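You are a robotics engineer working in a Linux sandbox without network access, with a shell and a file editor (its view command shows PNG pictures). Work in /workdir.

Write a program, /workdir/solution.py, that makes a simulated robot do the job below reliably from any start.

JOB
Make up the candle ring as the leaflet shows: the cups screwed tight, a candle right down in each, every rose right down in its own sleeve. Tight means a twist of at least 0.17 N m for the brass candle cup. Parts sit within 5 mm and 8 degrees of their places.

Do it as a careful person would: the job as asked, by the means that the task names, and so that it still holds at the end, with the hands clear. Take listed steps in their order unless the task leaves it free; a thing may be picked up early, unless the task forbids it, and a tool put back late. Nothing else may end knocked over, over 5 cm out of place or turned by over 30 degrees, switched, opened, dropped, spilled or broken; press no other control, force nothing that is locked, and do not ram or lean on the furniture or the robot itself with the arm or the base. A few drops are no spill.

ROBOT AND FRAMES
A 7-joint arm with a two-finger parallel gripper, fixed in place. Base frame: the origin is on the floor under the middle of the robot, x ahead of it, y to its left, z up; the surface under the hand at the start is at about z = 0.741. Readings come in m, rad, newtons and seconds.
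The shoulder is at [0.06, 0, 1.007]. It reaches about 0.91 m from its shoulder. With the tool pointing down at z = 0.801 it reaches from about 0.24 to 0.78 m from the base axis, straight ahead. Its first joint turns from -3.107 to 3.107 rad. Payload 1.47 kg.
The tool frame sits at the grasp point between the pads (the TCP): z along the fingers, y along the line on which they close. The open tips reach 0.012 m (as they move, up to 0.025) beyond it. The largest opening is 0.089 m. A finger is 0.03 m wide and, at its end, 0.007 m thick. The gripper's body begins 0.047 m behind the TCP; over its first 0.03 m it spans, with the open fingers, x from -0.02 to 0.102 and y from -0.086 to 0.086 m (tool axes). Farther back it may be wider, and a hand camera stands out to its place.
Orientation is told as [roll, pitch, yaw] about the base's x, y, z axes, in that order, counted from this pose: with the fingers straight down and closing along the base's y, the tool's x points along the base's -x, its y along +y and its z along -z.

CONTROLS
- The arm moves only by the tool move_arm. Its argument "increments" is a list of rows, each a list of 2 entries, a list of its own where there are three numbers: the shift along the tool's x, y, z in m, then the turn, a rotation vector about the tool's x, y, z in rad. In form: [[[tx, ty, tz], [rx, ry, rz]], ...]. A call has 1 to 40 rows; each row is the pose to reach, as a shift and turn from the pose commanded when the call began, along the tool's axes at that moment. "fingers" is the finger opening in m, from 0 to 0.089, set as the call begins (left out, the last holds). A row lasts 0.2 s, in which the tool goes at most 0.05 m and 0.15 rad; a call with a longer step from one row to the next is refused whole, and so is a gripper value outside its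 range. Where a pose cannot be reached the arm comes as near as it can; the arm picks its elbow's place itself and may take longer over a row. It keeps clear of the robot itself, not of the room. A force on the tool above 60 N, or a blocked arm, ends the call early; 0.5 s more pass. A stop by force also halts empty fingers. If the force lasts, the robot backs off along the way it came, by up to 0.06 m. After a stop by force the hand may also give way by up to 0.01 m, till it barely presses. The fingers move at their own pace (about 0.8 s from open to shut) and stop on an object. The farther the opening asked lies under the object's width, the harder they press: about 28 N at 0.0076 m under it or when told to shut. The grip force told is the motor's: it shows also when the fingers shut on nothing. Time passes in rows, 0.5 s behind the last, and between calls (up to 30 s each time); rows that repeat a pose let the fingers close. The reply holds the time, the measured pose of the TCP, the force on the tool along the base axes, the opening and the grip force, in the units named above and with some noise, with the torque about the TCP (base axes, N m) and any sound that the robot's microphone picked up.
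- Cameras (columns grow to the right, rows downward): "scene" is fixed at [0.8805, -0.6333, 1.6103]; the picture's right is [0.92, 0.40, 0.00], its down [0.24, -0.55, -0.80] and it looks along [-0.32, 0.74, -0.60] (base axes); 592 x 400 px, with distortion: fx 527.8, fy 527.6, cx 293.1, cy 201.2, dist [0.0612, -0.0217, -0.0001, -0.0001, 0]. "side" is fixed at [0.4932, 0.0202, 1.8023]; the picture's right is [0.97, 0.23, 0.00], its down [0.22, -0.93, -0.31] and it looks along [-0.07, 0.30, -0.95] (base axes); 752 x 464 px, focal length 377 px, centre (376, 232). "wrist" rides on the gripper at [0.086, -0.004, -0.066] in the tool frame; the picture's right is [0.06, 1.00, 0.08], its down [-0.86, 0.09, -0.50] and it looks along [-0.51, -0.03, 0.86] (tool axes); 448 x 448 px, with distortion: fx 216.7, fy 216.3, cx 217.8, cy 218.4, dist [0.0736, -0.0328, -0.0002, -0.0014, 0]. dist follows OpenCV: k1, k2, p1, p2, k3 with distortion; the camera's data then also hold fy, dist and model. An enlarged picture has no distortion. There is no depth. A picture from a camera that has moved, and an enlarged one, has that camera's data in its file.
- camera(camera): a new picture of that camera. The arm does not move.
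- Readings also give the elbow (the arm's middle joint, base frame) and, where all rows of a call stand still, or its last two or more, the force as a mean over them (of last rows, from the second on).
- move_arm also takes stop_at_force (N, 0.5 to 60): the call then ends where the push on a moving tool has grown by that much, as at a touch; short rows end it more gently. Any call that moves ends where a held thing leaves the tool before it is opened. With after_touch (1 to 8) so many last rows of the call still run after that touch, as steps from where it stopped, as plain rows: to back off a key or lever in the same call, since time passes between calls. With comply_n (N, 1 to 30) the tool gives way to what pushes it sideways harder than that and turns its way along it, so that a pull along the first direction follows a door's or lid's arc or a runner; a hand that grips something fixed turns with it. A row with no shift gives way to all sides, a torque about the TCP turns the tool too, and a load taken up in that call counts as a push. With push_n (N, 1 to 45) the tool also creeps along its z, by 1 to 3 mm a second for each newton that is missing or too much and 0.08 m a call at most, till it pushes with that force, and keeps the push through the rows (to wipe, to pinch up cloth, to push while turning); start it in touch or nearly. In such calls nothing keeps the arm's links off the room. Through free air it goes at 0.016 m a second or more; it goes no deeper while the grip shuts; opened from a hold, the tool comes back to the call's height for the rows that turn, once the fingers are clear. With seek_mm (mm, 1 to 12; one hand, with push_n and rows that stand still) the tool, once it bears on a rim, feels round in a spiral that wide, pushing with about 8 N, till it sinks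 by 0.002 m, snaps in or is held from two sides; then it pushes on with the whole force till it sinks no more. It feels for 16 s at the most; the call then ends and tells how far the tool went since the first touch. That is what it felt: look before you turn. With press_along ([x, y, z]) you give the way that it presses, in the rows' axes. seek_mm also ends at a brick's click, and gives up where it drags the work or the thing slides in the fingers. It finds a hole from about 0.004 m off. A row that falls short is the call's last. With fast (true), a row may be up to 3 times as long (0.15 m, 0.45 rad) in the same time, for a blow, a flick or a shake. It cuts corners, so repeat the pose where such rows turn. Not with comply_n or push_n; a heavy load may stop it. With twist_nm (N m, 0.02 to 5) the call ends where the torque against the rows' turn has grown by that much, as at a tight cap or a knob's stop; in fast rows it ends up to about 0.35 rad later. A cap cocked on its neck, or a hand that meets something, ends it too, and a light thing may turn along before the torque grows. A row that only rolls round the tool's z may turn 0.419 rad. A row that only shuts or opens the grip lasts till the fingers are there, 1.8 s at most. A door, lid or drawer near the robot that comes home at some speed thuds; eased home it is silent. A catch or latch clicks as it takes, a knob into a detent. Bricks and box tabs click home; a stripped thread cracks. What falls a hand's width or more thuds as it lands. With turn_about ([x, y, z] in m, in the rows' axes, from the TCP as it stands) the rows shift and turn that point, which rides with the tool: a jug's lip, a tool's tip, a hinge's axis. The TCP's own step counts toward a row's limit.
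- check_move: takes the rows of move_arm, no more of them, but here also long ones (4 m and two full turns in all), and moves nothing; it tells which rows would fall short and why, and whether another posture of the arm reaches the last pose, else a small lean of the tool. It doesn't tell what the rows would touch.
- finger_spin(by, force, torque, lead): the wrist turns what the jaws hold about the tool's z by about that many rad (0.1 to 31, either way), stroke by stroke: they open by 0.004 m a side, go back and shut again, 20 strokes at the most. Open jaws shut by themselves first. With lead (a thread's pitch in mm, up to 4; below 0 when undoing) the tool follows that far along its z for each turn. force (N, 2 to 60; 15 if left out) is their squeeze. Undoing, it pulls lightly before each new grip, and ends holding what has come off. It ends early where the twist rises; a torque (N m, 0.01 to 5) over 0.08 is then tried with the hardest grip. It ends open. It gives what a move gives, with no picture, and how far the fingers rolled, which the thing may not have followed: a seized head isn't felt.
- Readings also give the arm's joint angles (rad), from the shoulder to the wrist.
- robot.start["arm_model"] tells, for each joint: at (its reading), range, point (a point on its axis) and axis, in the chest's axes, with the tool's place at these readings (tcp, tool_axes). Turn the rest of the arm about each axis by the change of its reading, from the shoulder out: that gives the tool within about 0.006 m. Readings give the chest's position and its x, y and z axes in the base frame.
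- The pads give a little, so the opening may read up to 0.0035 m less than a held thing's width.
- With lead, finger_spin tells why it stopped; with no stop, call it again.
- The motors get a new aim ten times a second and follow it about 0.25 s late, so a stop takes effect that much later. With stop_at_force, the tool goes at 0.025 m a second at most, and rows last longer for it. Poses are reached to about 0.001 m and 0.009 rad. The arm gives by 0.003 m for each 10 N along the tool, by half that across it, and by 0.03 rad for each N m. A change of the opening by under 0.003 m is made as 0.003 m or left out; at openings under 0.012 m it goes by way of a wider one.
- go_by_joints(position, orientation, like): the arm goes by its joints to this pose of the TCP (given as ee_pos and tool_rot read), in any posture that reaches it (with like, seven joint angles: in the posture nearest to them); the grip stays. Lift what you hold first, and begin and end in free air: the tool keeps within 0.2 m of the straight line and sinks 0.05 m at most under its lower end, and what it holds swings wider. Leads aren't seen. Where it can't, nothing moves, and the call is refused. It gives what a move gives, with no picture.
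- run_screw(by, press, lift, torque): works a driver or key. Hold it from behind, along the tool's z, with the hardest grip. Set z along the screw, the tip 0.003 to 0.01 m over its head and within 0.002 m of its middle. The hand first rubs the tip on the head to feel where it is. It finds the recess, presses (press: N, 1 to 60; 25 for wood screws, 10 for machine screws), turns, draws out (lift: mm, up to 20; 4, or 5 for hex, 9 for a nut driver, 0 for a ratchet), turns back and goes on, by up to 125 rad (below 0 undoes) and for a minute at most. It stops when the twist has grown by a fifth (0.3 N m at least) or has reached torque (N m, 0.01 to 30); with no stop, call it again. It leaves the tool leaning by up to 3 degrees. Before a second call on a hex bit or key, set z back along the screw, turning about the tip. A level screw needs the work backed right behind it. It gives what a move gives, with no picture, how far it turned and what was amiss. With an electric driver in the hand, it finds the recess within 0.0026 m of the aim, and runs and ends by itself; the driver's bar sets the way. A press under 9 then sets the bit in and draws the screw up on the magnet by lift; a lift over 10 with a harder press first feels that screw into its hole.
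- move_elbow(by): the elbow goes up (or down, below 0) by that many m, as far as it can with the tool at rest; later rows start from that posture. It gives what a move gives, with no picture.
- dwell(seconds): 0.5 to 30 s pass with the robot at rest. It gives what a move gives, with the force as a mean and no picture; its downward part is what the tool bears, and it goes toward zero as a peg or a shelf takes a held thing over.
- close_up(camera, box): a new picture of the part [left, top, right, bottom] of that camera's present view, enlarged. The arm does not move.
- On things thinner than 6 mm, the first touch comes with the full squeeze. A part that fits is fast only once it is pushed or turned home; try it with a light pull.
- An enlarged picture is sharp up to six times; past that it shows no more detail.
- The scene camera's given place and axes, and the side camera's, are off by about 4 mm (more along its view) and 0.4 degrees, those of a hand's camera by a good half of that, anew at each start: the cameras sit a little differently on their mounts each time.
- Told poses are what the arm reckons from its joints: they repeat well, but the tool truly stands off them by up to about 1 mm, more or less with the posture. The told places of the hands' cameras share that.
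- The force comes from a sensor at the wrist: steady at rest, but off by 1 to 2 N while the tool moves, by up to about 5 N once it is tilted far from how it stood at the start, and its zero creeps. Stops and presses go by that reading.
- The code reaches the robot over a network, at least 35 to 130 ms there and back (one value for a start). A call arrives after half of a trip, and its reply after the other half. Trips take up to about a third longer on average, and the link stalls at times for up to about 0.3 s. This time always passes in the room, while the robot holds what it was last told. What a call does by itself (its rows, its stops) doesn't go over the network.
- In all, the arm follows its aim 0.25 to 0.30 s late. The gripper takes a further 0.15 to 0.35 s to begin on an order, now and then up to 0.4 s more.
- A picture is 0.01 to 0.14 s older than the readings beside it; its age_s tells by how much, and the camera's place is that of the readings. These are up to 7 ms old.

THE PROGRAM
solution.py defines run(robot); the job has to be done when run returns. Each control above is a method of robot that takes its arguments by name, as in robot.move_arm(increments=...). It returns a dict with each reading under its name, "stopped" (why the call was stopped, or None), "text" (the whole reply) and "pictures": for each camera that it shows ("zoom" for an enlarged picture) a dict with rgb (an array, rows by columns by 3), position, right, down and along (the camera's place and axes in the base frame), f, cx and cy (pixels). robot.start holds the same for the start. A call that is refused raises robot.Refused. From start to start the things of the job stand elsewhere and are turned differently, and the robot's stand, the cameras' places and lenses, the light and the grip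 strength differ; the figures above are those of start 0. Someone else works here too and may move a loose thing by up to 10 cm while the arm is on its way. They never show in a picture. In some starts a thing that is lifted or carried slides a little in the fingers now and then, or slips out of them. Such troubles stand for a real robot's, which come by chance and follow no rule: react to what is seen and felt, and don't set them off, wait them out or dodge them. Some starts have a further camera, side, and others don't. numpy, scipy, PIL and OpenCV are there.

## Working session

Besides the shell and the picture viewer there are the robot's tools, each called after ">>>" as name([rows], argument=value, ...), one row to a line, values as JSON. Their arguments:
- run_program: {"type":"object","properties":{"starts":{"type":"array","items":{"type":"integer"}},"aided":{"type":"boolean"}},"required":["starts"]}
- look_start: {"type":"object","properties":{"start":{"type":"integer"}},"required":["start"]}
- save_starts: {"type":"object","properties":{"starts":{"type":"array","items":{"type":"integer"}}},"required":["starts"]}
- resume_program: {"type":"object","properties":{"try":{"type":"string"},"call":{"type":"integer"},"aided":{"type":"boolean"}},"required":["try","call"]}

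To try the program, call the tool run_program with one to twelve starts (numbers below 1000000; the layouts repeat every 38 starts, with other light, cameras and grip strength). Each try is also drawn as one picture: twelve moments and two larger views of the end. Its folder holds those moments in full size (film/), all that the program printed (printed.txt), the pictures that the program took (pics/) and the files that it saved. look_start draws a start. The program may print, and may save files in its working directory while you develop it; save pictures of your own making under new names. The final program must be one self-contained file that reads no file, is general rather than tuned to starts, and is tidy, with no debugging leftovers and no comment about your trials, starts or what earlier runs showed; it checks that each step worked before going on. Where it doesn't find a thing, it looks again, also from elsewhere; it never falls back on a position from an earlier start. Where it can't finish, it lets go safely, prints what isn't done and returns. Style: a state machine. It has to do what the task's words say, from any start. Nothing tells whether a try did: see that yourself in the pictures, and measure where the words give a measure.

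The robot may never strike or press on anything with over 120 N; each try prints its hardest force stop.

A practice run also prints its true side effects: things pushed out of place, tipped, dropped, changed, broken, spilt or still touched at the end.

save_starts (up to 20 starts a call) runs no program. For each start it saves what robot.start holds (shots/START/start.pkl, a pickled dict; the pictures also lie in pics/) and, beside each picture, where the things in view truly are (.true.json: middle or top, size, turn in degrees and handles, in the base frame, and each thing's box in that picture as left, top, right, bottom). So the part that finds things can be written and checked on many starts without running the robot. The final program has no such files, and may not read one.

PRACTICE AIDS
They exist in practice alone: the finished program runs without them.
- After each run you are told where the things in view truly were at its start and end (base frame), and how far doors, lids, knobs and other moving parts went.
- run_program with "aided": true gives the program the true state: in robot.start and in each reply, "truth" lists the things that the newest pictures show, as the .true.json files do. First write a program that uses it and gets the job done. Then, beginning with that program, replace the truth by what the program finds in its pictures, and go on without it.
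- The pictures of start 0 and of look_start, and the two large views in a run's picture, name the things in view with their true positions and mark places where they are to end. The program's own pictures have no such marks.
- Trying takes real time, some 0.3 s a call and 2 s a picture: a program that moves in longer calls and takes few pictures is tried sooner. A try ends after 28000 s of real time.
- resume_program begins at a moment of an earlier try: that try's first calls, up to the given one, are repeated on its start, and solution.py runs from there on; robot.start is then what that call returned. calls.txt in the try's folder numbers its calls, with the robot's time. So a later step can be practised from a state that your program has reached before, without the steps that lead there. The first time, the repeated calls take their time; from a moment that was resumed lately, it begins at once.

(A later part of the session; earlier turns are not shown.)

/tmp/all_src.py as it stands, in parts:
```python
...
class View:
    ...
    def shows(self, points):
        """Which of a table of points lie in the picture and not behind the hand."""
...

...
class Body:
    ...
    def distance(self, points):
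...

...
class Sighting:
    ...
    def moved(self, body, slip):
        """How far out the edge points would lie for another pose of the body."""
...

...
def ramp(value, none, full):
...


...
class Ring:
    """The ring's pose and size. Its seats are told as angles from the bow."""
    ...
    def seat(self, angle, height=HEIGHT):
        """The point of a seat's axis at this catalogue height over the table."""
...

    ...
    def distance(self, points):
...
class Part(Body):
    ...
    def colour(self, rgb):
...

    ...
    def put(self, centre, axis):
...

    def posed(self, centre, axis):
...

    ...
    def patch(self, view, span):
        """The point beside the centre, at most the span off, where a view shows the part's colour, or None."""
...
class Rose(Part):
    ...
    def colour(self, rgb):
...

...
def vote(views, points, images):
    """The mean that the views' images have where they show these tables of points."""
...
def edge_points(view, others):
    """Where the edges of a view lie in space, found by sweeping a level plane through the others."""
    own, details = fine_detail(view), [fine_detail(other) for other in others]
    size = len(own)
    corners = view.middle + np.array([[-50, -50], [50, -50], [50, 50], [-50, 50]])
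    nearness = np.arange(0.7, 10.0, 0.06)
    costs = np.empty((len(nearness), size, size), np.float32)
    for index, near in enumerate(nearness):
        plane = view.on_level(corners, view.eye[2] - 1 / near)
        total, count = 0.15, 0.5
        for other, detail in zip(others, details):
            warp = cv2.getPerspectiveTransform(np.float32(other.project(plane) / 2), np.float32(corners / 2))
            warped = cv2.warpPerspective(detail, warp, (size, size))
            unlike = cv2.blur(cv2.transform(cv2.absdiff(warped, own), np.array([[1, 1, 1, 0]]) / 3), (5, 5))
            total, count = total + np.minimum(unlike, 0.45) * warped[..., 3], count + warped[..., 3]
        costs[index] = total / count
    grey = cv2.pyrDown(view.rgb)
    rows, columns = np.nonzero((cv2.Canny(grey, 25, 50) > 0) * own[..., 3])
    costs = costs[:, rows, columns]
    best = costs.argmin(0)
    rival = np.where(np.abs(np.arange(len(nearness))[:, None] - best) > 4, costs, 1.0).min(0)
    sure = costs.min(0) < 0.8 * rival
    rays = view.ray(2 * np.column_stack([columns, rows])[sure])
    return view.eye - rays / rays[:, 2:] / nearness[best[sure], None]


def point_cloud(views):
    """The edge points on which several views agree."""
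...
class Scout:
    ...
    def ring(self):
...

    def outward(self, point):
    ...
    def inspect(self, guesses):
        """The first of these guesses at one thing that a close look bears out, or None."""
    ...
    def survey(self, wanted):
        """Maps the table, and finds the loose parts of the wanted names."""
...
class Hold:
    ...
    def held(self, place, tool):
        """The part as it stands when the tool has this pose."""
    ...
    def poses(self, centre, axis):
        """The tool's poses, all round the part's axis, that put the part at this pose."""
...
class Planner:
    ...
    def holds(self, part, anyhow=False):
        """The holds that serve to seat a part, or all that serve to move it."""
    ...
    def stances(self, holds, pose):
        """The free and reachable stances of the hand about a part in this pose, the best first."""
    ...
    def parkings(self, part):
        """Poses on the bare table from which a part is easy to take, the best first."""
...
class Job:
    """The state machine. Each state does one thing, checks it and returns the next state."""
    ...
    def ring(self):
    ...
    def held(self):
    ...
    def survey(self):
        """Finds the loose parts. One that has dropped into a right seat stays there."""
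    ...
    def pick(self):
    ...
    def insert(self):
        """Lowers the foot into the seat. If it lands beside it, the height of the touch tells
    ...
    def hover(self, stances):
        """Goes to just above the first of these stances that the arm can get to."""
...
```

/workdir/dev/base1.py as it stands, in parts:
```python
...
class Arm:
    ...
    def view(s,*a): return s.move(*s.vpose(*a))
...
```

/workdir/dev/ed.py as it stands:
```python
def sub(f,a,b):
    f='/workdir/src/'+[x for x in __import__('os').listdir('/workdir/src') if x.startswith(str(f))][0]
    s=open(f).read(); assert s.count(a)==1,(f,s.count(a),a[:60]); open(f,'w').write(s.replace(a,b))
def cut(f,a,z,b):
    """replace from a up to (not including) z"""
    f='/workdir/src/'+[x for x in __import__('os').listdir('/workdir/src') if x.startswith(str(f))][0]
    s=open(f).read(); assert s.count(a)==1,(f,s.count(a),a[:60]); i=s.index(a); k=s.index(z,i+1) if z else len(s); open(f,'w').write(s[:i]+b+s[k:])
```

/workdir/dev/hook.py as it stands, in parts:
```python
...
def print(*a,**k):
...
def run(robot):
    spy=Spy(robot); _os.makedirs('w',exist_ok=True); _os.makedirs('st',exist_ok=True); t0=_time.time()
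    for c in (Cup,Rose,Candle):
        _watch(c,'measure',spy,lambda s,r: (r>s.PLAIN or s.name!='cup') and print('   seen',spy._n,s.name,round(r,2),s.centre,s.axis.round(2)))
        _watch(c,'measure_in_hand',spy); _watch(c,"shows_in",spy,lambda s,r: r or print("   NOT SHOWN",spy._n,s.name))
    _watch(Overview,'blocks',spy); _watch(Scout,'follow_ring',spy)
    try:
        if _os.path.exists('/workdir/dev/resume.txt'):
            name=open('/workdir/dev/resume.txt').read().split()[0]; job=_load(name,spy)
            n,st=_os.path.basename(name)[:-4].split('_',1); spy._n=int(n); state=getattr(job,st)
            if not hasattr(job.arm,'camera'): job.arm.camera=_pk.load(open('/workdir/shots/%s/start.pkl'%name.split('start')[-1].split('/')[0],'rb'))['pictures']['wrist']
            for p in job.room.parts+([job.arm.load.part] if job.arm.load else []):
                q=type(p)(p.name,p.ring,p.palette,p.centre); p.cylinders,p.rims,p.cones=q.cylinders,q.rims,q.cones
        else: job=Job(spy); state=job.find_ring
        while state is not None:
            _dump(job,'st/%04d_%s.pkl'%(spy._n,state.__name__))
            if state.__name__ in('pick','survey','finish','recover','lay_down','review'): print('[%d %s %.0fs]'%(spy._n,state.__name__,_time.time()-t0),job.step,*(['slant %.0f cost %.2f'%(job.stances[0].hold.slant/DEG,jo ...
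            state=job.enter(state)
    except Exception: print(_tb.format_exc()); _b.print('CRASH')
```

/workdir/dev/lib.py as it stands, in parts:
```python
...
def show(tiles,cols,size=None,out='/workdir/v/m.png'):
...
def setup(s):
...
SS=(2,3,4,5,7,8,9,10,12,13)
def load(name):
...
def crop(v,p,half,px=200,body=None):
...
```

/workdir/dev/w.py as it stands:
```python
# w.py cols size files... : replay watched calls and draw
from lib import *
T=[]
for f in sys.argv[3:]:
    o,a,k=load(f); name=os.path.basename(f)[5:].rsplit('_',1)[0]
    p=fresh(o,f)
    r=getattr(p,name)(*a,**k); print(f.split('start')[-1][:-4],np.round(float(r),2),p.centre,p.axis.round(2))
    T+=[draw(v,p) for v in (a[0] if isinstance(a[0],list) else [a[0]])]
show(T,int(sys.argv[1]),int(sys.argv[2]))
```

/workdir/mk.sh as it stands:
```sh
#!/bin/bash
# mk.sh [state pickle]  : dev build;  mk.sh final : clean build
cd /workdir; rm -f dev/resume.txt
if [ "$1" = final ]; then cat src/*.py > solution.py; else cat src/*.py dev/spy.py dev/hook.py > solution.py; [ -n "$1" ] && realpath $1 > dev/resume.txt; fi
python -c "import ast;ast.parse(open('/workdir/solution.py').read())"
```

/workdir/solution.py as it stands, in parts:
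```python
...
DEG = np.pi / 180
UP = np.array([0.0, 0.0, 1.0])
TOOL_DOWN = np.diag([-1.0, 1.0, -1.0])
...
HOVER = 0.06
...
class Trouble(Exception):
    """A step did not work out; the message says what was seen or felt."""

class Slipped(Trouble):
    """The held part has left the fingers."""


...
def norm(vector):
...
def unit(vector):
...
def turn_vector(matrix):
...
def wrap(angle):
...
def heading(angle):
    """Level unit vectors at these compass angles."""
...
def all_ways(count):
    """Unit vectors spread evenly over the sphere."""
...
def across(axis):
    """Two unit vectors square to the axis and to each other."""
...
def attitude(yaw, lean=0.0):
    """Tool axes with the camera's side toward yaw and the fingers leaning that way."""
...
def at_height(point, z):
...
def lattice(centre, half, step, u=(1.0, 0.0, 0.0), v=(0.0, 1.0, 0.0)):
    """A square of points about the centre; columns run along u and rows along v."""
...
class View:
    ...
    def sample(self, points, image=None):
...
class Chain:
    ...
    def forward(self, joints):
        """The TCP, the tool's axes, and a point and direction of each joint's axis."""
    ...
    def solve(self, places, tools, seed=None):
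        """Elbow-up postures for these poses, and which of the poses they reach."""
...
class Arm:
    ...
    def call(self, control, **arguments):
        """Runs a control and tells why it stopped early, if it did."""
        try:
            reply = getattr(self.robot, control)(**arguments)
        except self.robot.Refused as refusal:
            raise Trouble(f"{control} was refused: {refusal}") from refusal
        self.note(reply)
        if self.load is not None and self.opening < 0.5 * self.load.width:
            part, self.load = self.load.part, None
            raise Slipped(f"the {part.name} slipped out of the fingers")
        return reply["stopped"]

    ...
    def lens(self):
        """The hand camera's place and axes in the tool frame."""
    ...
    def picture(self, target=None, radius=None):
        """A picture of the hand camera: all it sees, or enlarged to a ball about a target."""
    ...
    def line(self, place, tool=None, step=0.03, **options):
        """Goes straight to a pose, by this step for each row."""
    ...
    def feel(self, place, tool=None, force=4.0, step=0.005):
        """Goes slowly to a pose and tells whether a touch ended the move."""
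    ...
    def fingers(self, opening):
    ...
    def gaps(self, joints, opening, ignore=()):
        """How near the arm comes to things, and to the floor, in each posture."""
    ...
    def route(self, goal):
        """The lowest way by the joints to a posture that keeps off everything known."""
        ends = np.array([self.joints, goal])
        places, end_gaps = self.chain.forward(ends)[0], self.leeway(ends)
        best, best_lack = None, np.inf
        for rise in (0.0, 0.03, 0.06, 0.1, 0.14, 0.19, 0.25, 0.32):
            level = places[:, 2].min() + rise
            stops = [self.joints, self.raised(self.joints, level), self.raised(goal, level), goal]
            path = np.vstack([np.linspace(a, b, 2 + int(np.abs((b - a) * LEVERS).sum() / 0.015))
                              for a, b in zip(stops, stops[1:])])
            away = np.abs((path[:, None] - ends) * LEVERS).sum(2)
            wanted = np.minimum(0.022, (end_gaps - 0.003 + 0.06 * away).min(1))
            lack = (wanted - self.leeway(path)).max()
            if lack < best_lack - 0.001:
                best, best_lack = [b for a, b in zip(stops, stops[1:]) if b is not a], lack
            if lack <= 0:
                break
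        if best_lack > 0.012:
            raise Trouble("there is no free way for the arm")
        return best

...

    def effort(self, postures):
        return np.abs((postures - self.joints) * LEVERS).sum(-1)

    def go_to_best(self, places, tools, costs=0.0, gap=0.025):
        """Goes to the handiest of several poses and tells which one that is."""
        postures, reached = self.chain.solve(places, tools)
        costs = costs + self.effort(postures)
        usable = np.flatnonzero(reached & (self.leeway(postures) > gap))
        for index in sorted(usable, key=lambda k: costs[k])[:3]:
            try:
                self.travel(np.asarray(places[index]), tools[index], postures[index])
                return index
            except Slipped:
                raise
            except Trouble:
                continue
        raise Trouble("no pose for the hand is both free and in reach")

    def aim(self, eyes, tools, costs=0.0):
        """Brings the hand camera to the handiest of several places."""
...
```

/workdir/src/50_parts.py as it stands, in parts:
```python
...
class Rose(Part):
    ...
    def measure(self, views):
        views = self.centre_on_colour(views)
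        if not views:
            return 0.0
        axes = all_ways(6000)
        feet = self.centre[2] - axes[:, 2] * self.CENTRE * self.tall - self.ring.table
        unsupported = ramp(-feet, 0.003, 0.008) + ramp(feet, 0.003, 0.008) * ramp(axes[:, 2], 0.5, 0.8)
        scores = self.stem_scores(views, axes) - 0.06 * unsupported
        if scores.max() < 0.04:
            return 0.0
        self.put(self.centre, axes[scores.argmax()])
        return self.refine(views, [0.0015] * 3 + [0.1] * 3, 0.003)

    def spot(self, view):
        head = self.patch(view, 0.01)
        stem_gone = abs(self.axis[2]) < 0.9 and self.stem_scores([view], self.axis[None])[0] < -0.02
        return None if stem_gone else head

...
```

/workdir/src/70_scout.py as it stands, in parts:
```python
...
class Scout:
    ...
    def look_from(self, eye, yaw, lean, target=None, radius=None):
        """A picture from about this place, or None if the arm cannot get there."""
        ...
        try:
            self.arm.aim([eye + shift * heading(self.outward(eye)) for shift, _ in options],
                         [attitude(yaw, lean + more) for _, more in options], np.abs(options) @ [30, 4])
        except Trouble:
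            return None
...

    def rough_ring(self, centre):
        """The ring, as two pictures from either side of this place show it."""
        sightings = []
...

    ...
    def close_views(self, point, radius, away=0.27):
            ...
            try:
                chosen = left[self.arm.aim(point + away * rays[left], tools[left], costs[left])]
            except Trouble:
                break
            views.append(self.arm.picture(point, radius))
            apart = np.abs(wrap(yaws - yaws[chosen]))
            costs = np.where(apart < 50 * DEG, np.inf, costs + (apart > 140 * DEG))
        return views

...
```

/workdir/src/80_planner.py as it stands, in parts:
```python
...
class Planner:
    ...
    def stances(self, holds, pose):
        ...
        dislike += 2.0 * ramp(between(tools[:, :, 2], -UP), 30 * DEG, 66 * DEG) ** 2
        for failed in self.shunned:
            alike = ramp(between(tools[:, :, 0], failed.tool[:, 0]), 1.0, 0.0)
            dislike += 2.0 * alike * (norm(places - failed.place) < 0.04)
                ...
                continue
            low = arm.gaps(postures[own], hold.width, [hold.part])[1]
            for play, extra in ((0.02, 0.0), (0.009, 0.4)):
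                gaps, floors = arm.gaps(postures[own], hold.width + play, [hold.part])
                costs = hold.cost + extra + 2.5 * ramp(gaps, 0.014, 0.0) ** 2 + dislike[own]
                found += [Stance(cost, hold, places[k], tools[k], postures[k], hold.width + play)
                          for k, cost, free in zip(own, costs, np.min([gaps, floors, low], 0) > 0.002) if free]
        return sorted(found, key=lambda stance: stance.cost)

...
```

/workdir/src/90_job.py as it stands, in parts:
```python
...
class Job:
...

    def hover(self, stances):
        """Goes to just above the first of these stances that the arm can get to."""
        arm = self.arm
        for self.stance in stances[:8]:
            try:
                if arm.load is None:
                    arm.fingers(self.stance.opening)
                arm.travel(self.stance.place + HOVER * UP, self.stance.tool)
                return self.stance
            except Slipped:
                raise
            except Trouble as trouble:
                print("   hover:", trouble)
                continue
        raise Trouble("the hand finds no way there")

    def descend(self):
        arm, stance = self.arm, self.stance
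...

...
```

```bash
cd /workdir/dev && cat > /tmp/e.py <<'E'
import sys; sys.path.insert(0,'/workdir/dev')
from ed import *
# planner: hysteresis, line of sight
sub(80,"""            low = arm.gaps(postures[own], hold.width, [hold.part])[1]
""","""            low = arm.gaps(postures[own], hold.width, [hold.part])[1]
            least = 0.0 if hold is arm.load else 0.002
""")
sub(80,"np.min([gaps, floors, low], 0) > 0.002) if free]","np.min([gaps, floors, low], 0) > least) if free]")
sub(80,"""        for failed in self.shunned:
""","""        sight = np.linspace(pose.foot, places + tools @ arm.lens[0], 8) + 0.6 * HOVER * UP
        dislike += ramp(self.room.distance(sight, [holds[0].part]).min(0), 0.005, -0.005)
        for failed in self.shunned:
""")
cut(90,"    def hover(self","    def descend",'''    def hover(self, stances):
        """Goes to just above the first of these stances that the arm can get to."""
        arm, unlike = self.arm, []
        for stance in stances:
            if len(unlike) < 6 and all(norm(turn_vector(stance.tool @ other.tool.T)) > 0.2 for other in unlike):
                unlike.append(stance)
        for height, self.stance in itertools.product((HOVER, 2 * HOVER), unlike):
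            if arm.load is None:
                arm.fingers(self.stance.opening)
            if arm.travel(self.stance.place + height * UP, self.stance.tool):
                if height > HOVER and arm.feel(self.stance.place + HOVER * UP):
                    break
                return self.stance
        raise Trouble("the hand finds no way there")

''')
cut(20,"        if best_lack > 0.012:","    def effort",'''        return best if best_lack < 0.012 and end_gaps[1] > 0 else None

    def travel(self, place, tool):
        """Goes through free air to a pose, and tells whether there was a way."""
        (goal,), (reached,) = self.chain.solve(place, tool)
        stops = self.route(goal) if reached else None
        for stop in stops or ():
            spot, axes = (place, tool) if stop is goal else (v[0] for v in self.chain.forward(stop)[:2])
            angles = Rotation.from_matrix(axes @ TOOL_DOWN).as_euler("xyz")
            try:
                stopped = self.call("go_by_joints", position=spot.tolist(),
                                    orientation=angles.tolist(), like=stop.tolist())
            except Refusal:
                return False
            if stopped or norm(self.place - spot) > 0.01:
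                raise Trouble("the arm was held up on its way")
        return stops is not None

''')
cut(20,"        for index in sorted(usable","    def aim",'''        for index in sorted(usable, key=lambda k: costs[k])[:4]:
            if self.travel(places[index], tools[index]):
                return index
        return None

''')
sub(20,'''"""Goes to the handiest of several poses and tells which one that is."""''','''"""Goes to the handiest of several poses and tells which one that is, or None."""''')
sub(20,'raise Trouble(f"{control} was refused: {refusal}")','raise Refusal(f"{control} was refused: {refusal}")')
sub(10,'''class Slipped(Trouble):
    """The held part has left the fingers."""''','''class Refusal(Trouble):
    """The robot turned a call down, and nothing moved."""''')
sub(20,"raise Slipped(","raise Trouble(")
cut(70,"        try:\n            self.arm.aim([eye","    def rough_ring",'''        eyes = [eye + shift * heading(self.outward(eye)) for shift, _ in options]
        chosen = self.arm.aim(eyes, [attitude(yaw, lean + more) for _, more in options], np.abs(options) @ [30, 4])
        return None if chosen is None else self.arm.picture(target, radius)

''')
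sub(70,'''            try:
                chosen = left[self.arm.aim(point + away * rays[left], tools[left], costs[left])]
            except Trouble:
                break
            views.append(self.arm.picture(point, radius))
            apart = np.abs(wrap(yaws - yaws[chosen]))
''','''            chosen = self.arm.aim(point + away * rays[left], tools[left], costs[left])
            if chosen is None:
                break
            views.append(self.arm.picture(point, radius))
            apart = np.abs(wrap(yaws - yaws[left[chosen]]))
''')
# roses
sub(50,'''        axes = all_ways(6000)
''','''        lifts = self.centre - self.ring.seat(Ring.SLEEVES, self.REST + self.CENTRE)
        if np.any((norm(lifts[:, :2]) < 0.008) & (lifts[:, 2] > -0.005)):
            self.put(self.centre, UP)
            return 1.0
        axes = all_ways(6000)
''')
sub(50,'''        head = self.patch(view, 0.01)
''','''        core = lattice(self.centre, 0.009 * self.wide, 0.001, *across(unit(self.centre - view.eye)))
        head = self.centre if self.colour(view.sample(core)).mean() > 0.85 else self.patch(view, 0.01)
''')
E
python /tmp/e.py; grep -n Slipped ../src/*; python w.py 4 300 ../runs/020_start11/w/*_shows_in_*rose.pkl ../runs/020_start11/w/{0829,0916,1000,1090}_measure_yellowrose.pkl
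cat > drop.py <<'E'

_choose=Job.choose
DROPS=[('candle','table'),('candle','middle'),('candle','vine'),('cup','vine2'),('yellow rose','vine3'),('pink rose','middle2')]
def _drop(self):
    if not DROPS: return self.last_survey
    name,where=DROPS.pop(0); arm=self.arm; ring=self.ring
    self.step=[s for s in self.steps if s.name==name][0]; self.parking=None
    plans=[self.planner.stances(self.planner.holds(p),p) for p in self.room.parts if p.name==name]
    self.stances=min(filter(None,plans),key=lambda s:s[0].cost)
    self.pick()
    if where=='table': p=next(self.planner.parkings(self.held)).centre; p=at_height(p,ring.table+0.07)
    elif where=='middle': p=ring.centre+0.05*UP
    elif where=='middle2': p=ring.centre+[0.03,0,0.05]
    else: p=ring.seat({'vine':120,'vine2':240,'vine3':320}[where]*DEG)+0.05*UP
    pose=self.held.posed(p+UP*(self.held.CENTRE*ring.tall-HOVER),UP)
    self.hover(self.planner.stances([arm.load],pose) or self.planner.stances([arm.load],pose.posed(pose.centre+.03*UP,UP)))
    print('drop',name,where,self.held.foot); arm.load=None; arm.fingers(0.089); arm.line(arm.place+0.15*UP); self.stance=None
    return self.choose
def last_survey(self):
    self.survey(); return self.finish
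Job.last_survey=last_survey; _drop.__name__='choose'; Job.choose=_drop
E
cd /workdir; ./mk.sh; cat dev/drop.py >> solution.py
```

```text
11/w/0627_shows_in_pinkrose 1.0 [0.1743 0.4229 0.6915] [-0.98 -0.18  0.02]
11/w/0663_shows_in_pinkrose 1.0 [0.582  0.2517 0.7759] [0. 0. 1.]
11/w/0666_shows_in_pinkrose 1.0 [0.3054 0.6897 0.6891] [0.8 0.6 0. ]
11/w/0725_shows_in_pinkrose 1.0 [0.3053 0.6863 0.6884] [ 0.94 -0.05  0.34]
11/w/0746_shows_in_pinkrose 1.0 [0.5206 0.3676 0.7753] [0. 0. 1.]
11/w/0748_shows_in_yellowrose 1.0 [0.0982 0.4917 0.6898] [-0.88  0.47  0.03]
11/w/0779_shows_in_yellowrose 1.0 [0.5499 0.1941 0.7753] [0. 0. 1.]
11/w/0834_shows_in_yellowrose 1.0 [0.2253 0.3062 0.6891] [-0.77 -0.63  0.  ]
11/w/0925_shows_in_yellowrose 1.0 [0.5443 0.0235 0.6873] [-0.71  0.7   0.  ]
11/w/1011_shows_in_yellowrose 1.0 [0.5453 0.0234 0.6878] [-0.66  0.68  0.32]
11/w/0829_measure_yellowrose 1.0 [0.5469 0.187  0.7784] [0. 0. 1.]
11/w/0916_measure_yellowrose 1.0 [0.547  0.191  0.7753] [0. 0. 1.]
11/w/1000_measure_yellowrose 1.0 [0.5581 0.2143 0.7781] [0. 0. 1.]
11/w/1090_measure_yellowrose 1.0 [0.5652 0.2073 0.7777] [0. 0. 1.]
```

>>> run_program(starts=[2,7], aided=true)

```text
start 2: the program ran to its end; ended at 332 s after 200 calls; force stops 0; side effects: ring candle was dropped, not set down; picture: runs/022_start2/film.png
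truly, at the start (base frame, m): vine candle ring middle [0.373, 0.336, 0.765], turned -58.0 degrees; cream taper candle middle [0.561, 0.252, 0.796], turned 44.0 degrees; cream taper candle middle [0.616, 0.203, 0.796], turned -173.0 degrees; cream taper candle middle [0.672, 0.153, 0.796], turned -30.0 degrees; pink rose pick middle [0.195, 0.277, 0.762], turned 141.0 degrees; yellow rose pick middle [0.261, 0.66, 0.762], turned 156.0 degrees; purple rose pick middle [0.131, 0.339, 0.762], turned 166.0 degrees; purple rose pick middle [0.269, 0.476, 0.744], turned -119.0 degrees; yellow rose pick middle [-0.006, 0.623, 0.762], turned 85.0 degrees; pink rose pick middle [0.02, 0.441, 0.762], turned 1.0 degrees; brass candle cup middle [0.41, 0.143, 0.748], turned 77.0 degrees; brass candle cup middle [0.562, 0.138, 0.748], turned -13.0 degrees; brass candle cup middle [0.506, 0.048, 0.748], turned -162.0 degrees; candle block middle [0.616, 0.203, 0.745], turned -42.0 degrees
truly, at the end (base frame, m): vine candle ring middle [0.373, 0.336, 0.765], turned -58.0 degrees; cream taper candle middle [0.452, 0.327, 0.779], turned 31.0 degrees; cream taper candle middle [0.506, 0.18, 0.786], turned -176.0 degrees; cream taper candle middle [0.374, 0.335, 0.798], turned -19.0 degrees; pink rose pick middle [0.195, 0.277, 0.762], turned 141.0 degrees; yellow rose pick middle [0.362, 0.343, 0.761], turned -11.0 degrees; purple rose pick middle [0.131, 0.339, 0.762], turned 166.0 degrees; purple rose pick middle [0.269, 0.476, 0.744], turned -119.0 degrees; yellow rose pick middle [-0.006, 0.623, 0.762], turned 85.0 degrees; pink rose pick middle [0.02, 0.441, 0.762], turned 1.0 degrees; brass candle cup middle [0.37, 0.441, 0.793], turned 179.0 degrees; brass candle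 cup middle [0.562, 0.138, 0.748], turned -13.0 degrees; brass candle cup middle [0.506, 0.048, 0.748], turned -162.0 degrees; rose pick block middle [0.129, 0.493, 0.744], turned -42.0 degrees; candle ring leaflet middle [0.503, 0.625, 0.858], turned -43.0 degrees
CRASH

start 7: the program ran to its end; ended at 562 s after 345 calls; force stops 0; side effects: ring candle was dropped, not set down; picture: runs/022_start7/film.png
truly, at the start (base frame, m): vine candle ring middle [0.588, 0.332, 0.72], turned -50.0 degrees; cream taper candle middle [0.734, 0.191, 0.748], turned 105.0 degrees; cream taper candle middle [0.733, 0.124, 0.748], turned 146.0 degrees; cream taper candle middle [0.732, 0.057, 0.748], turned 139.0 degrees; pink rose pick middle [0.472, 0.198, 0.717], turned 141.0 degrees; yellow rose pick middle [0.376, 0.277, 0.717], turned -34.0 degrees; purple rose pick middle [0.263, 0.555, 0.717], turned 65.0 degrees; purple rose pick middle [0.283, 0.388, 0.717], turned -38.0 degrees; yellow rose pick middle [0.463, 0.547, 0.717], turned -62.0 degrees; pink rose pick middle [0.431, 0.622, 0.717], turned 59.0 degrees; brass candle cup middle [0.547, 0.087, 0.705], turned -18.0 degrees; brass candle cup middle [0.659, 0.034, 0.705], turned -65.0 degrees; brass candle cup middle [0.674, -0.098, 0.705], turned -157.0 degrees
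truly, at the end (base frame, m): vine candle ring middle [0.588, 0.332, 0.72], turned -50.0 degrees; cream taper candle middle [0.657, 0.338, 0.731], turned 80.0 degrees; cream taper candle middle [0.589, 0.333, 0.75], turned 149.0 degrees; cream taper candle middle [0.624, 0.129, 0.74], turned 116.0 degrees; pink rose pick middle [0.472, 0.198, 0.717], turned 141.0 degrees; yellow rose pick middle [0.376, 0.277, 0.717], turned -34.0 degrees; purple rose pick middle [0.263, 0.555, 0.717], turned 65.0 degrees; purple rose pick middle [0.283, 0.388, 0.717], turned -38.0 degrees; yellow rose pick middle [0.524, 0.504, 0.701], turned -96.0 degrees; pink rose pick middle [0.683, 0.333, 0.759], turned 14.0 degrees; brass candle cup middle [0.547, 0.087, 0.705], turned -18.0 degrees; brass candle cup middle [0.573, 0.425, 0.746], turned -5.0 degrees; brass candle cup middle [0.674, -0.098, 0.705], turned -157.0 degrees; rose pick block middle [0.354, 0.473, 0.701], turned -26.0 degrees; candle ring leaflet middle [0.773, 0.571, 0.815], turned -49.0 degrees; candle block middle [0.733, 0.124, 0.701], turned -91.0 degrees
```

```bash
cd /workdir; for s in 2 7; do grep -v -e 'ring \[' runs/022_start$s/log.txt | cut -c1-200 | tail -n +14; done; ls runs/022_start7/film | head -20; python -c "
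from PIL import Image
im=Image.open('runs/022_start7/film.png'); print(im.size)"
```

```text
   seen 139 purple rose 1.0 [0.1299 0.3393 0.7803] [-0.  0.  1.]
drop candle table [0.5053 0.1799 0.8009]
drop candle middle [0.3731 0.3361 0.8493]
drop candle vine [0.464  0.2871 0.8495]
drop cup vine2 [0.3708 0.4398 0.8496]
drop yellow rose vine3 [0.2709 0.3514 0.8497]
Traceback (most recent call last):
  File "solution.py", line 2035, in run
    state=job.enter(state)
  File "solution.py", line 1632, in enter
    return state()
  File "solution.py", line 2045, in _drop
    self.stances=min(filter(None,plans),key=lambda s:s[0].cost)
                 ~~~^^^^^^^^^^^^^^^^^^^^^^^^^^^^^^^^^^^^^^^^^^^
ValueError: min() iterable argument is empty

   seen 149 purple rose 1.0 [0.2833 0.3879 0.7345] [-0. -0.  1.]
drop candle table [0.6252 0.1287 0.7584]
drop candle middle [0.5898 0.3323 0.802 ]
drop candle vine [0.6767 0.301  0.802 ]
drop cup vine2 [0.572  0.4252 0.8011]
   NOT SHOWN 193 yellow rose
choose: the yellow rose is no longer where it was
[193 recover 247s] the yellow rose at 100 degrees from the bow
[193 survey 247s] the yellow rose at 100 degrees from the bow
   ring motion (array([0., 0., 0.]), 0.0)
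   seen 242 cup 0.96 [0.5729 0.4248 0.7474] [-0. -0.  1.]
   seen 248 yellow rose 0.0 [0.538  0.4937 0.7076] [ 0.75 -0.54  0.38]
   seen 254 yellow rose 0.0 [0.6612 0.3924 0.7284] [0. 0. 1.]
   seen 260 yellow rose 0.0 [0.4992 0.3624 0.7354] [0. 0. 1.]
   seen 266 yellow rose 0.0 [0.6072 0.2424 0.7354] [0. 0. 1.]
choose: the hand finds no way there
[273 recover 352s] the pink rose at 140 degrees from the bow
   dip sunk 22.1 -> 22.0 of 20.7 off [0.7 1.2]
   ring motion (array([0., 0., 0.]), 0.017453292519943295)
   seen 339 yellow rose 0.95 [0.5376 0.4941 0.7086] [ 0.74 -0.55  0.38]
[339 finish 437s] the pink rose at 140 degrees from the bow
Not done: the cup at 60 degrees from the bow; the cup at 180 degrees from the bow; the cup at 300 degrees from the bow; the pink rose at 220 degrees from the bow; the yellow rose at 100 degrees from t
00_0s.png
01_28s.png
02_50s.png
03_75s.png
04_126s.png
05_165s.png
06_195s.png
07_247s.png
08_307s.png
09_397s.png
10_471s.png
11_562s.png
(1280, 1000)
```

View /workdir/runs/022_start7/film.png

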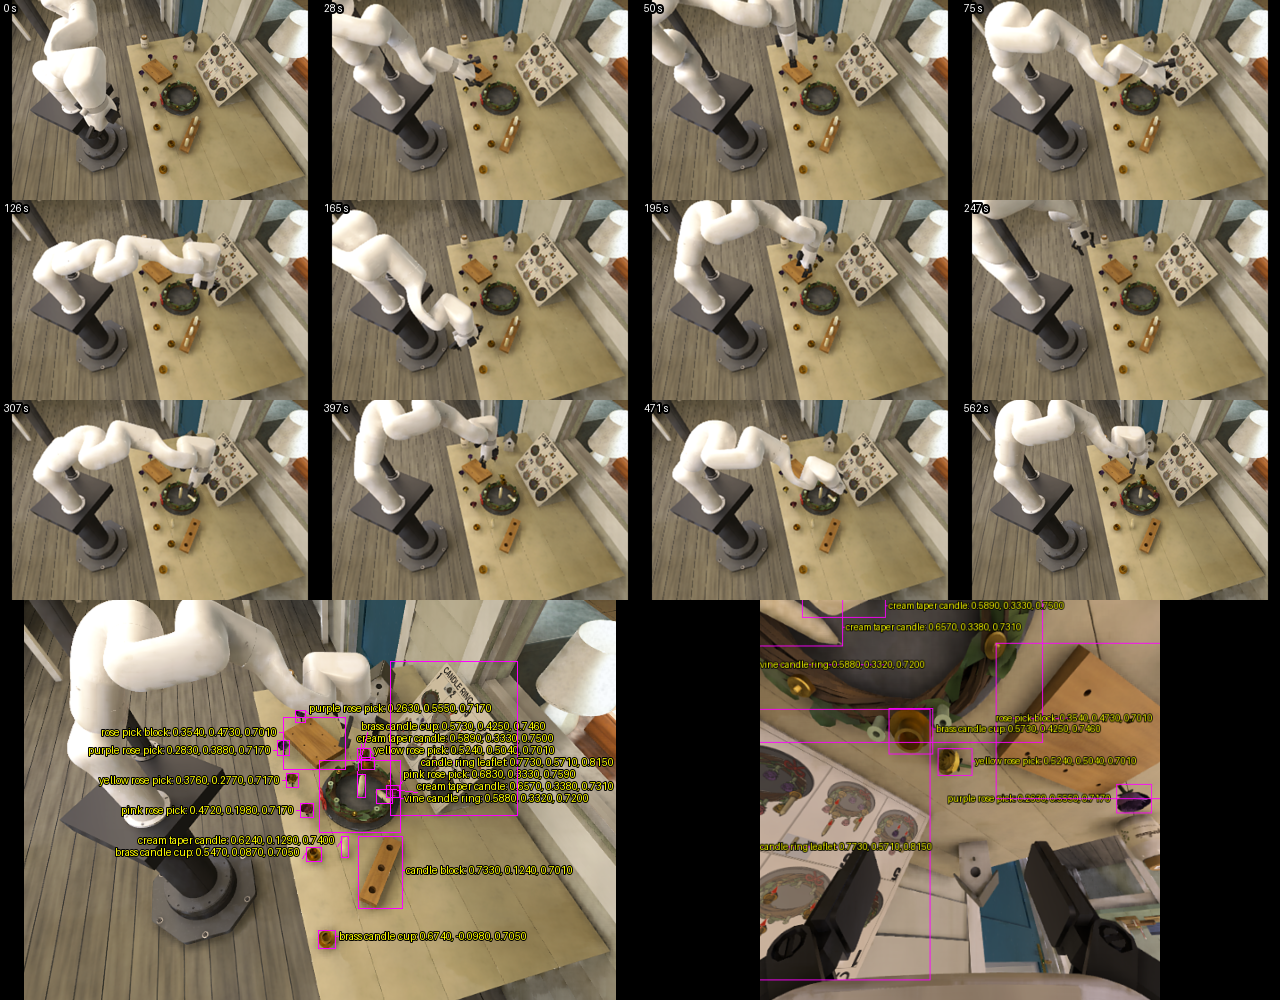

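```bash
cd /workdir; head -16 runs/022_start2/log.txt | cut -c1-150; ls runs/022_start7/w | grep blocks; cd dev; cat > /tmp/a.py <<'E'
import sys; sys.path.insert(0,'/workdir/dev')
from lib import *
o,_,_=load(sorted(glob.glob('../runs/022_start7/w/*blocks*'))[1])
T=[]
for p in ([0.624,0.129,0.74],[0.62,0.335,0.74]):
    p=np.array(p); V=[v for v in o.views if v.shows(lattice(p,.02,.02)).all()]; print(len(V))
    T+=[crop(v,p,0.11,200) for v in V[:12]]; T+=[T[0]*0]*(-len(T)%6)
show(T,6)
E
python /tmp/a.py
```

```text
[25 survey 25s] None
   ring motion (array([0., 0., 0.]), 0.0)
   seen 73 candle 0.95 [0.6714 0.153  0.8071] [-0. -0.  1.]
   seen 79 candle 0.97 [0.6162 0.2029 0.8077] [0. 0. 1.]
   seen 85 candle 0.94 [0.5605 0.2526 0.8072] [ 0.01 -0.    1.  ]
   seen 91 cup 0.97 [0.5612 0.1378 0.7501] [0. 0. 1.]
   seen 97 cup 0.98 [0.4093 0.1427 0.7504] [0. 0. 1.]
   seen 103 cup 0.98 [0.5061 0.0482 0.7502] [ 0. -0.  1.]
   seen 109 yellow rose 1.0 [0.261 0.66  0.78 ] [0. 0. 1.]
   seen 115 yellow rose 1.0 [-0.0062  0.623   0.7797] [-0.  0.  1.]
   seen 121 pink rose 1.0 [0.0199 0.4411 0.78  ] [0. 0. 1.]
   seen 127 pink rose 1.0 [0.1945 0.2773 0.78  ] [0. 0. 1.]
   seen 133 purple rose 0.91 [0.2735 0.4602 0.7512] [ 0.31 -0.87  0.38]
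   seen 139 purple rose 1.0 [0.1299 0.3393 0.7803] [-0.  0.  1.]
drop candle table [0.5053 0.1799 0.8009]
drop candle middle [0.3731 0.3361 0.8493]
0070_blocks_.pkl
0236_blocks_.pkl
0333_blocks_.pkl
6
6
```

View /workdir/v/m.png

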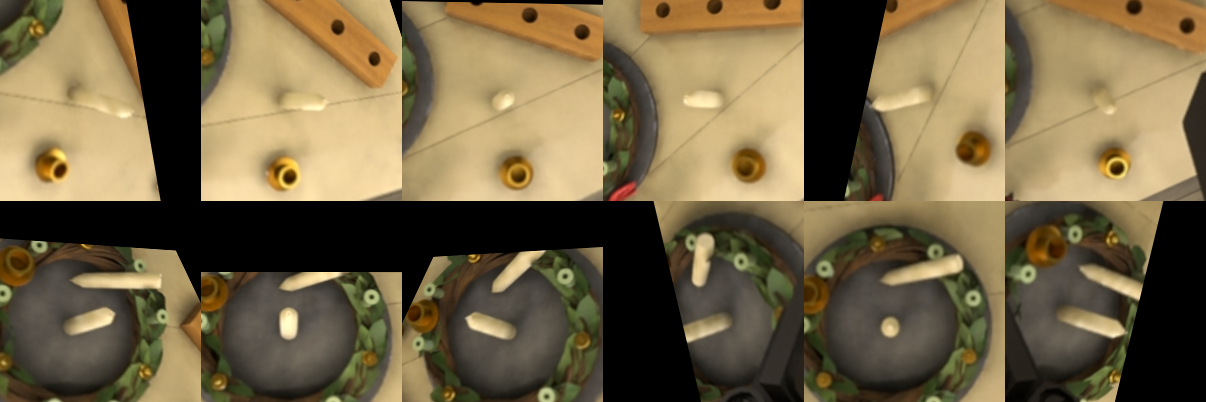

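```bash
cd /workdir/dev; cat > /tmp/a.py <<'E'
import sys; sys.path.insert(0,'/workdir/dev')
from lib import *
j=load(sorted(glob.glob('../runs/022_start2/st/*choose*'))[-1]); a=j.arm; pl=j.planner
for p in j.room.parts:
    H=pl.holds(p); S=pl.stances(H,p); print(p.name,p.centre,len(H),len(S),S and (S[0].cost,S[0].hold.slant/DEG), [h.slant//DEG for h in H])
    if not S and H:
        for hh in H[:1]+H[-2:]:
            P,T=hh.poses(p.centre,p.axis); Q,r=a.chain.solve(P,T); print(r*1); print(np.int32(np.array(a.gaps(Q,hh.width+0.009,[p]))*1000))
F=j.room.field; show([np.clip(np.sum(F<0,2)*8,0,255)],1,660)
E
python /tmp/a.py; cat ../runs/022_start2/truth.txt | tail -8
```

```text
cup [0.5612 0.1378 0.7501] 15 237 (0.48740645143901024, 0.0) [0.0, 9.0, -10.0, 39.0, 0.0, 9.0, -10.0, 19.0, -20.0, 39.0, 0.0, 9.0, -10.0, 19.0, -20.0]
cup [0.5061 0.0482 0.7502] 15 664 (0.4975240766799412, 0.0) [0.0, 9.0, -10.0, 39.0, 0.0, 9.0, -10.0, 19.0, -20.0, 39.0, 0.0, 9.0, -10.0, 19.0, -20.0]
yellow rose [-0.0062  0.623   0.7797] 24 342 (0.4298498348939978, 29.999999999999996) [29.0, 34.0, 39.0, 44.0, 49.0, 55.0, 19.0, 9.0, 29.0, 34.0, 39.0, 44.0, 49.0, 55.0, 19.0, 9.0, 29.0, 34.0, 39.0, 44.0, 49.0, 55.0, 19.0, 9.0]
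pink rose [0.0199 0.4411 0.78  ] 24 0 [] [29.0, 34.0, 39.0, 44.0, 49.0, 55.0, 19.0, 9.0, 29.0, 34.0, 39.0, 44.0, 49.0, 55.0, 19.0, 9.0, 29.0, 34.0, 39.0, 44.0, 49.0, 55.0, 19.0, 9.0]
[0 0 1 1 1 1 1 1 1 1 1 1 1 1 1 1 1 1 1 1 1 1 1 1]
[[ -9 -42  -7  -9  -9  -9  -9  -9  -9  -8  -9  -9  -9  -9  -9  -7  -9  -9  -9  -9  -9  -9  -9  -9]
 [ 30  30  30  30  30  30  30  30  30  30  30  30  30  30  30  30  30  30  30  30  30  30  30  30]]
[1 1 1 1 1 1 1 1 1 1 1 1 1 1 1 1 1 1 1 1 1 1 1 1]
[[-6 -5 -8 -9 -9 -9 -9 -7 -7 -5 -8 -9 -9 -9 -9 -6 -4 -7 -9 -9 -9 -9 -9 -9]
 [37 36 36 36 36 36 37 37 37 36 36 36 36 36 37 37 37 37 37 37 37 37 37 37]]
[0 1 1 1 1 1 1 1 1 1 1 1 1 1 1 1 1 1 1 1 1 1 1 1]
[[-6 -5 -7 -9 -9 -9 -9 -6 -5 -5 -8 -7 -7 -8 -9 -6 -5 -6 -7 -9 -9 -9 -9 -9]
 [40 40 40 40 40 40 40 40 40 40 40 40 40 40 40 40 40 40 40 40 40 40 40 40]]
pink rose [0.1945 0.2773 0.78  ] 24 0 [] [29.0, 34.0, 39.0, 44.0, 49.0, 55.0, 19.0, 9.0, 29.0, 34.0, 39.0, 44.0, 49.0, 55.0, 19.0, 9.0, 29.0, 34.0, 39.0, 44.0, 49.0, 55.0, 19.0, 9.0]
[0 1 1 1 1 1 1 1 1 1 1 1 1 1 1 1 1 1 1 1 0 0 0 0]
[[ -9  -9  -9  -9  -9  -9  -9  -9  -9  -9  -9  -9  -9  -9  -9  -9  -9 -27 -42 -28 -57 -31  -9  -9]
 [ 30  30  30  30  30  30  30  30  30  30  30  30  30  30  30  30  30  30  30  30  30  30  30  30]]
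[0 1 1 1 1 1 1 1 1 1 1 1 1 1 1 1 1 1 1 1 1 0 0 0]
[[ -9  -9  -9  -9  -9  -9  -9  -9  -9  -9  -9  -9  -9  -9  -9  -9  -9 -22 -26 -18 -30 -16  -9  -8]
 [ 37  37  37  37  37  37  37  37  37  37  37  37  37  37  37  37  37  37  37  37  37  37  37  37]]
[1 1 1 1 1 1 1 1 1 1 1 1 1 1 1 1 1 1 1 1 1 1 0 1]
[[ -9  -9  -9  -9  -9  -9  -9  -9  -9  -9  -9  -9  -9  -9  -9  -9  -9  -9  -9  -9 -19  -9  -9  -9]
 [ 40  40  40  40  40  40  40  40  40  40  40  40  40  40  40  40  40  40  40  40  40  40  40  40]]
purple rose [0.2735 0.4602 0.7512] 24 0 [] [29.0, 34.0, 39.0, 44.0, 49.0, 55.0, 19.0, 9.0, 29.0, 34.0, 39.0, 44.0, 49.0, 55.0, 19.0, 9.0, 29.0, 34.0, 39.0, 44.0, 49.0, 55.0, 19.0, 9.0]
[1 1 1 1 1 1 1 1 1 1 1 1 1 1 0 0 1 1 0 0 1 1 1 1]
[[ -73  -63  -59  -60  -51  -36  -38  -38  -37  -36  -30  -20   -8  -11  -10   -9  -21  -31  -40  -57  -64  -63  -70  -68]
 [-102  -99  -89  -71  -48  -36  -31  -21  -15  -14  -10   -5    1   -5   -9  -13  -15  -21  -31  -99  -42  -66  -85  -97]]
[1 1 1 1 1 1 1 1 1 1 1 1 1 1 0 0 0 0 0 0 1 1 1 1]
[[-66 -69 -61 -47 -37 -47 -34 -34 -33 -37 -27 -17 -13  -8 -10 -12 -30 -37 -63 -59 -54 -57 -64 -68]
 [-90 -88 -77 -60 -38 -32 -27 -18 -11  -8  -4   1   8   1  -2  -4  -7 -17 -56 -95 -32 -55 -73 -86]]
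[1 1 1 1 1 1 1 1 1 1 1 1 1 0 0 0 0 0 0 0 1 1 1 1]
[[-46 -52 -45 -37 -38 -38 -33 -35 -35 -34 -34 -26 -20 -23 -26 -26 -27 -34 -39 -43 -44 -42 -42 -42]
 [-69 -66 -57 -43 -24 -27 -25 -20 -12 -10  -6  -1   6  -1  -3  -4  -5  -6  -6  -6 -24 -37 -54 -64]]
purple rose [0.1299 0.3393 0.7803] 24 21 (2.4815530356121664, 29.999999999999996) [29.0, 34.0, 39.0, 44.0, 49.0, 55.0, 19.0, 9.0, 29.0, 34.0, 39.0, 44.0, 49.0, 55.0, 19.0, 9.0, 29.0, 34.0, 39.0, 44.0, 49.0, 55.0, 19.0, 9.0]
5 candle ring leaflet [0.503 0.625 0.858] [0.383, 0.168, 0.254] None
11 rose pick block [0.129 0.493 0.744] [0.218, 0.138, 0.026] None
43 bath salts jar [0.822 0.188 0.778] [0.063, 0.063, 0.095] None
55 boxwood topiary [0.138 0.813 0.793] [0.08, 0.08, 0.126] None
156 cream taper candle [0.506 0.18  0.786] [0.02, 0.02, 0.112] None
169 cream taper candle [0.373 0.335 0.798] [0.02, 0.02, 0.112] None
179 cream taper candle [0.452 0.327 0.779] [0.02, 0.02, 0.112] None
193 brass candle cup [0.37  0.441 0.793] [0.044, 0.044, 0.035] None
```

```bash
cd /workdir/dev; cat > cl.py <<'E'
# cl.py run... : clutter map over ortho photo
from lib import *
T=[]
for run in sys.argv[1:]:
    j=load(sorted(glob.glob(f'../runs/{run}/st/*choose*'))[0]); o,_,_=load(sorted(glob.glob(f'../runs/{run}/w/*blocks*'))[0]); room=j.room
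    g=lattice(at_height(o.ring.centre,o.ring.table+0.02),0.6,0.002)
    im=np.dstack([vote(o.views,[g],[v.rgb[...,c] for v in o.views]) for c in range(3)]); im=np.ascontiguousarray(im.astype('uint8'))
    cloud=point_cloud(o.views); cloud=cloud[cloud[:,2]>o.ring.table+0.025]
    parts,blocks,ring=room.parts,room.blocks,room.ring; room.parts,room.blocks,room.ring=[],[],None
    d=room.distance(g); im[np.abs(d)<0.001]=(0,0,255); room.parts,room.blocks,room.ring=parts,blocks,ring
    room.field=None; c=cloud[room.distance(cloud)>0.018]
    for p in c: cv2.circle(im,np.int32((p-g[0,0])[:2]/0.002),1,(255,int(min(255,(p[2]-o.ring.table)*1500)),0),-1)
    T.append(im[::-1])
show(T,2)
E
python cl.py 022_start2 022_start7
```

```text
(no output)
```

View /workdir/v/m.png

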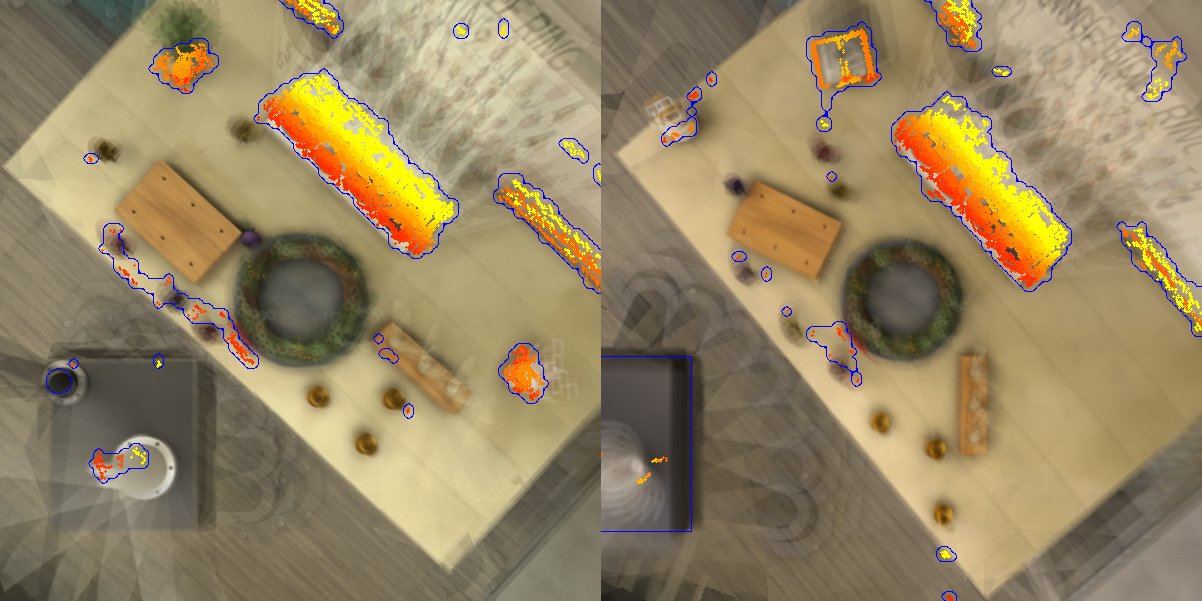

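```bash
cd /workdir/dev; cat > /tmp/a.py <<'E'
import sys; sys.path.insert(0,'/workdir/dev')
from lib import *
import lib, inspect
s_=inspect.getsource(edge_points).replace("return view.eye - rays / rays[:, 2:] / nearness[best[sure], None]","k=np.abs(nearness-1/(view.eye[2]-TAB)).argmin(); return np.c_[view.eye - rays / rays[:, 2:] / nearness[best[sure], None],costs.min(0)[sure],costs[k-1:k+2].min(0)[sure],rival[sure]]")
exec(s_)
out={}
sets=[(s,*setup(s)) for s in SS]
for s,D,ring,pal in sets:
    views=D['survey']; TAB=ring.table
    out[s]=[edge_points(v, sorted(views, key=lambda o: norm(o.eye - v.eye))[1:5]) for v in views]
pickle.dump(out,open('/tmp/clouds.pkl','wb'))
E
python /tmp/a.py; cat > /tmp/b.py <<'E'
import sys; sys.path.insert(0,'/workdir/dev')
from lib import *
C=pickle.load(open('/tmp/clouds.pkl','rb')); T=[]
for s in SS[:9]:
    D,ring,pal=setup(s); views=D['survey']
    def cloud(keep):
        clouds=[c[keep(c),:3] for c in C[s]]; points=np.vstack(clouds)
        votes = sum(np.isfinite(cKDTree(c).query(points, distance_upper_bound=0.008)[0]) for c in clouds)
        points = points[votes >= 2]; points=points[points[:,2]>ring.table+0.025]
        return points[cKDTree(points).query_ball_point(points, 0.02, return_length=True) >= 8]
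    g=lattice(at_height(ring.centre,ring.table+0.02),0.54,0.0025)
    im=np.dstack([vote(views,[g],[v.rgb[...,c] for v in views]) for c in range(3)]); im=np.ascontiguousarray(im.astype('uint8'))
    A=cloud(lambda c:c[:,3]>0); B=cloud(lambda c:c[:,3]<0.6*c[:,4]); E=cloud(lambda c:(c[:,3]<0.6*c[:,4])&(c[:,4]>c[:,3]+0.1))
    for P,col in((A,(255,0,0)),(B,(0,255,0)),(E,(0,0,255))):
        for p in P: cv2.circle(im,np.int32((p-g[0,0])[:2]/0.0025),1,col,-1)
    T.append(im[::-1]); print(s,len(A),len(B),len(E))
show(T,3)
E
python /tmp/b.py
```

```text
2 27309 19776 19397
3 26334 19454 19164
4 25998 17317 17065
5 24965 18453 18053
7 18438 13186 12822
8 24754 18005 17724
9 31911 21795 21171
10 19680 12520 12076
12 31472 22672 21875
```

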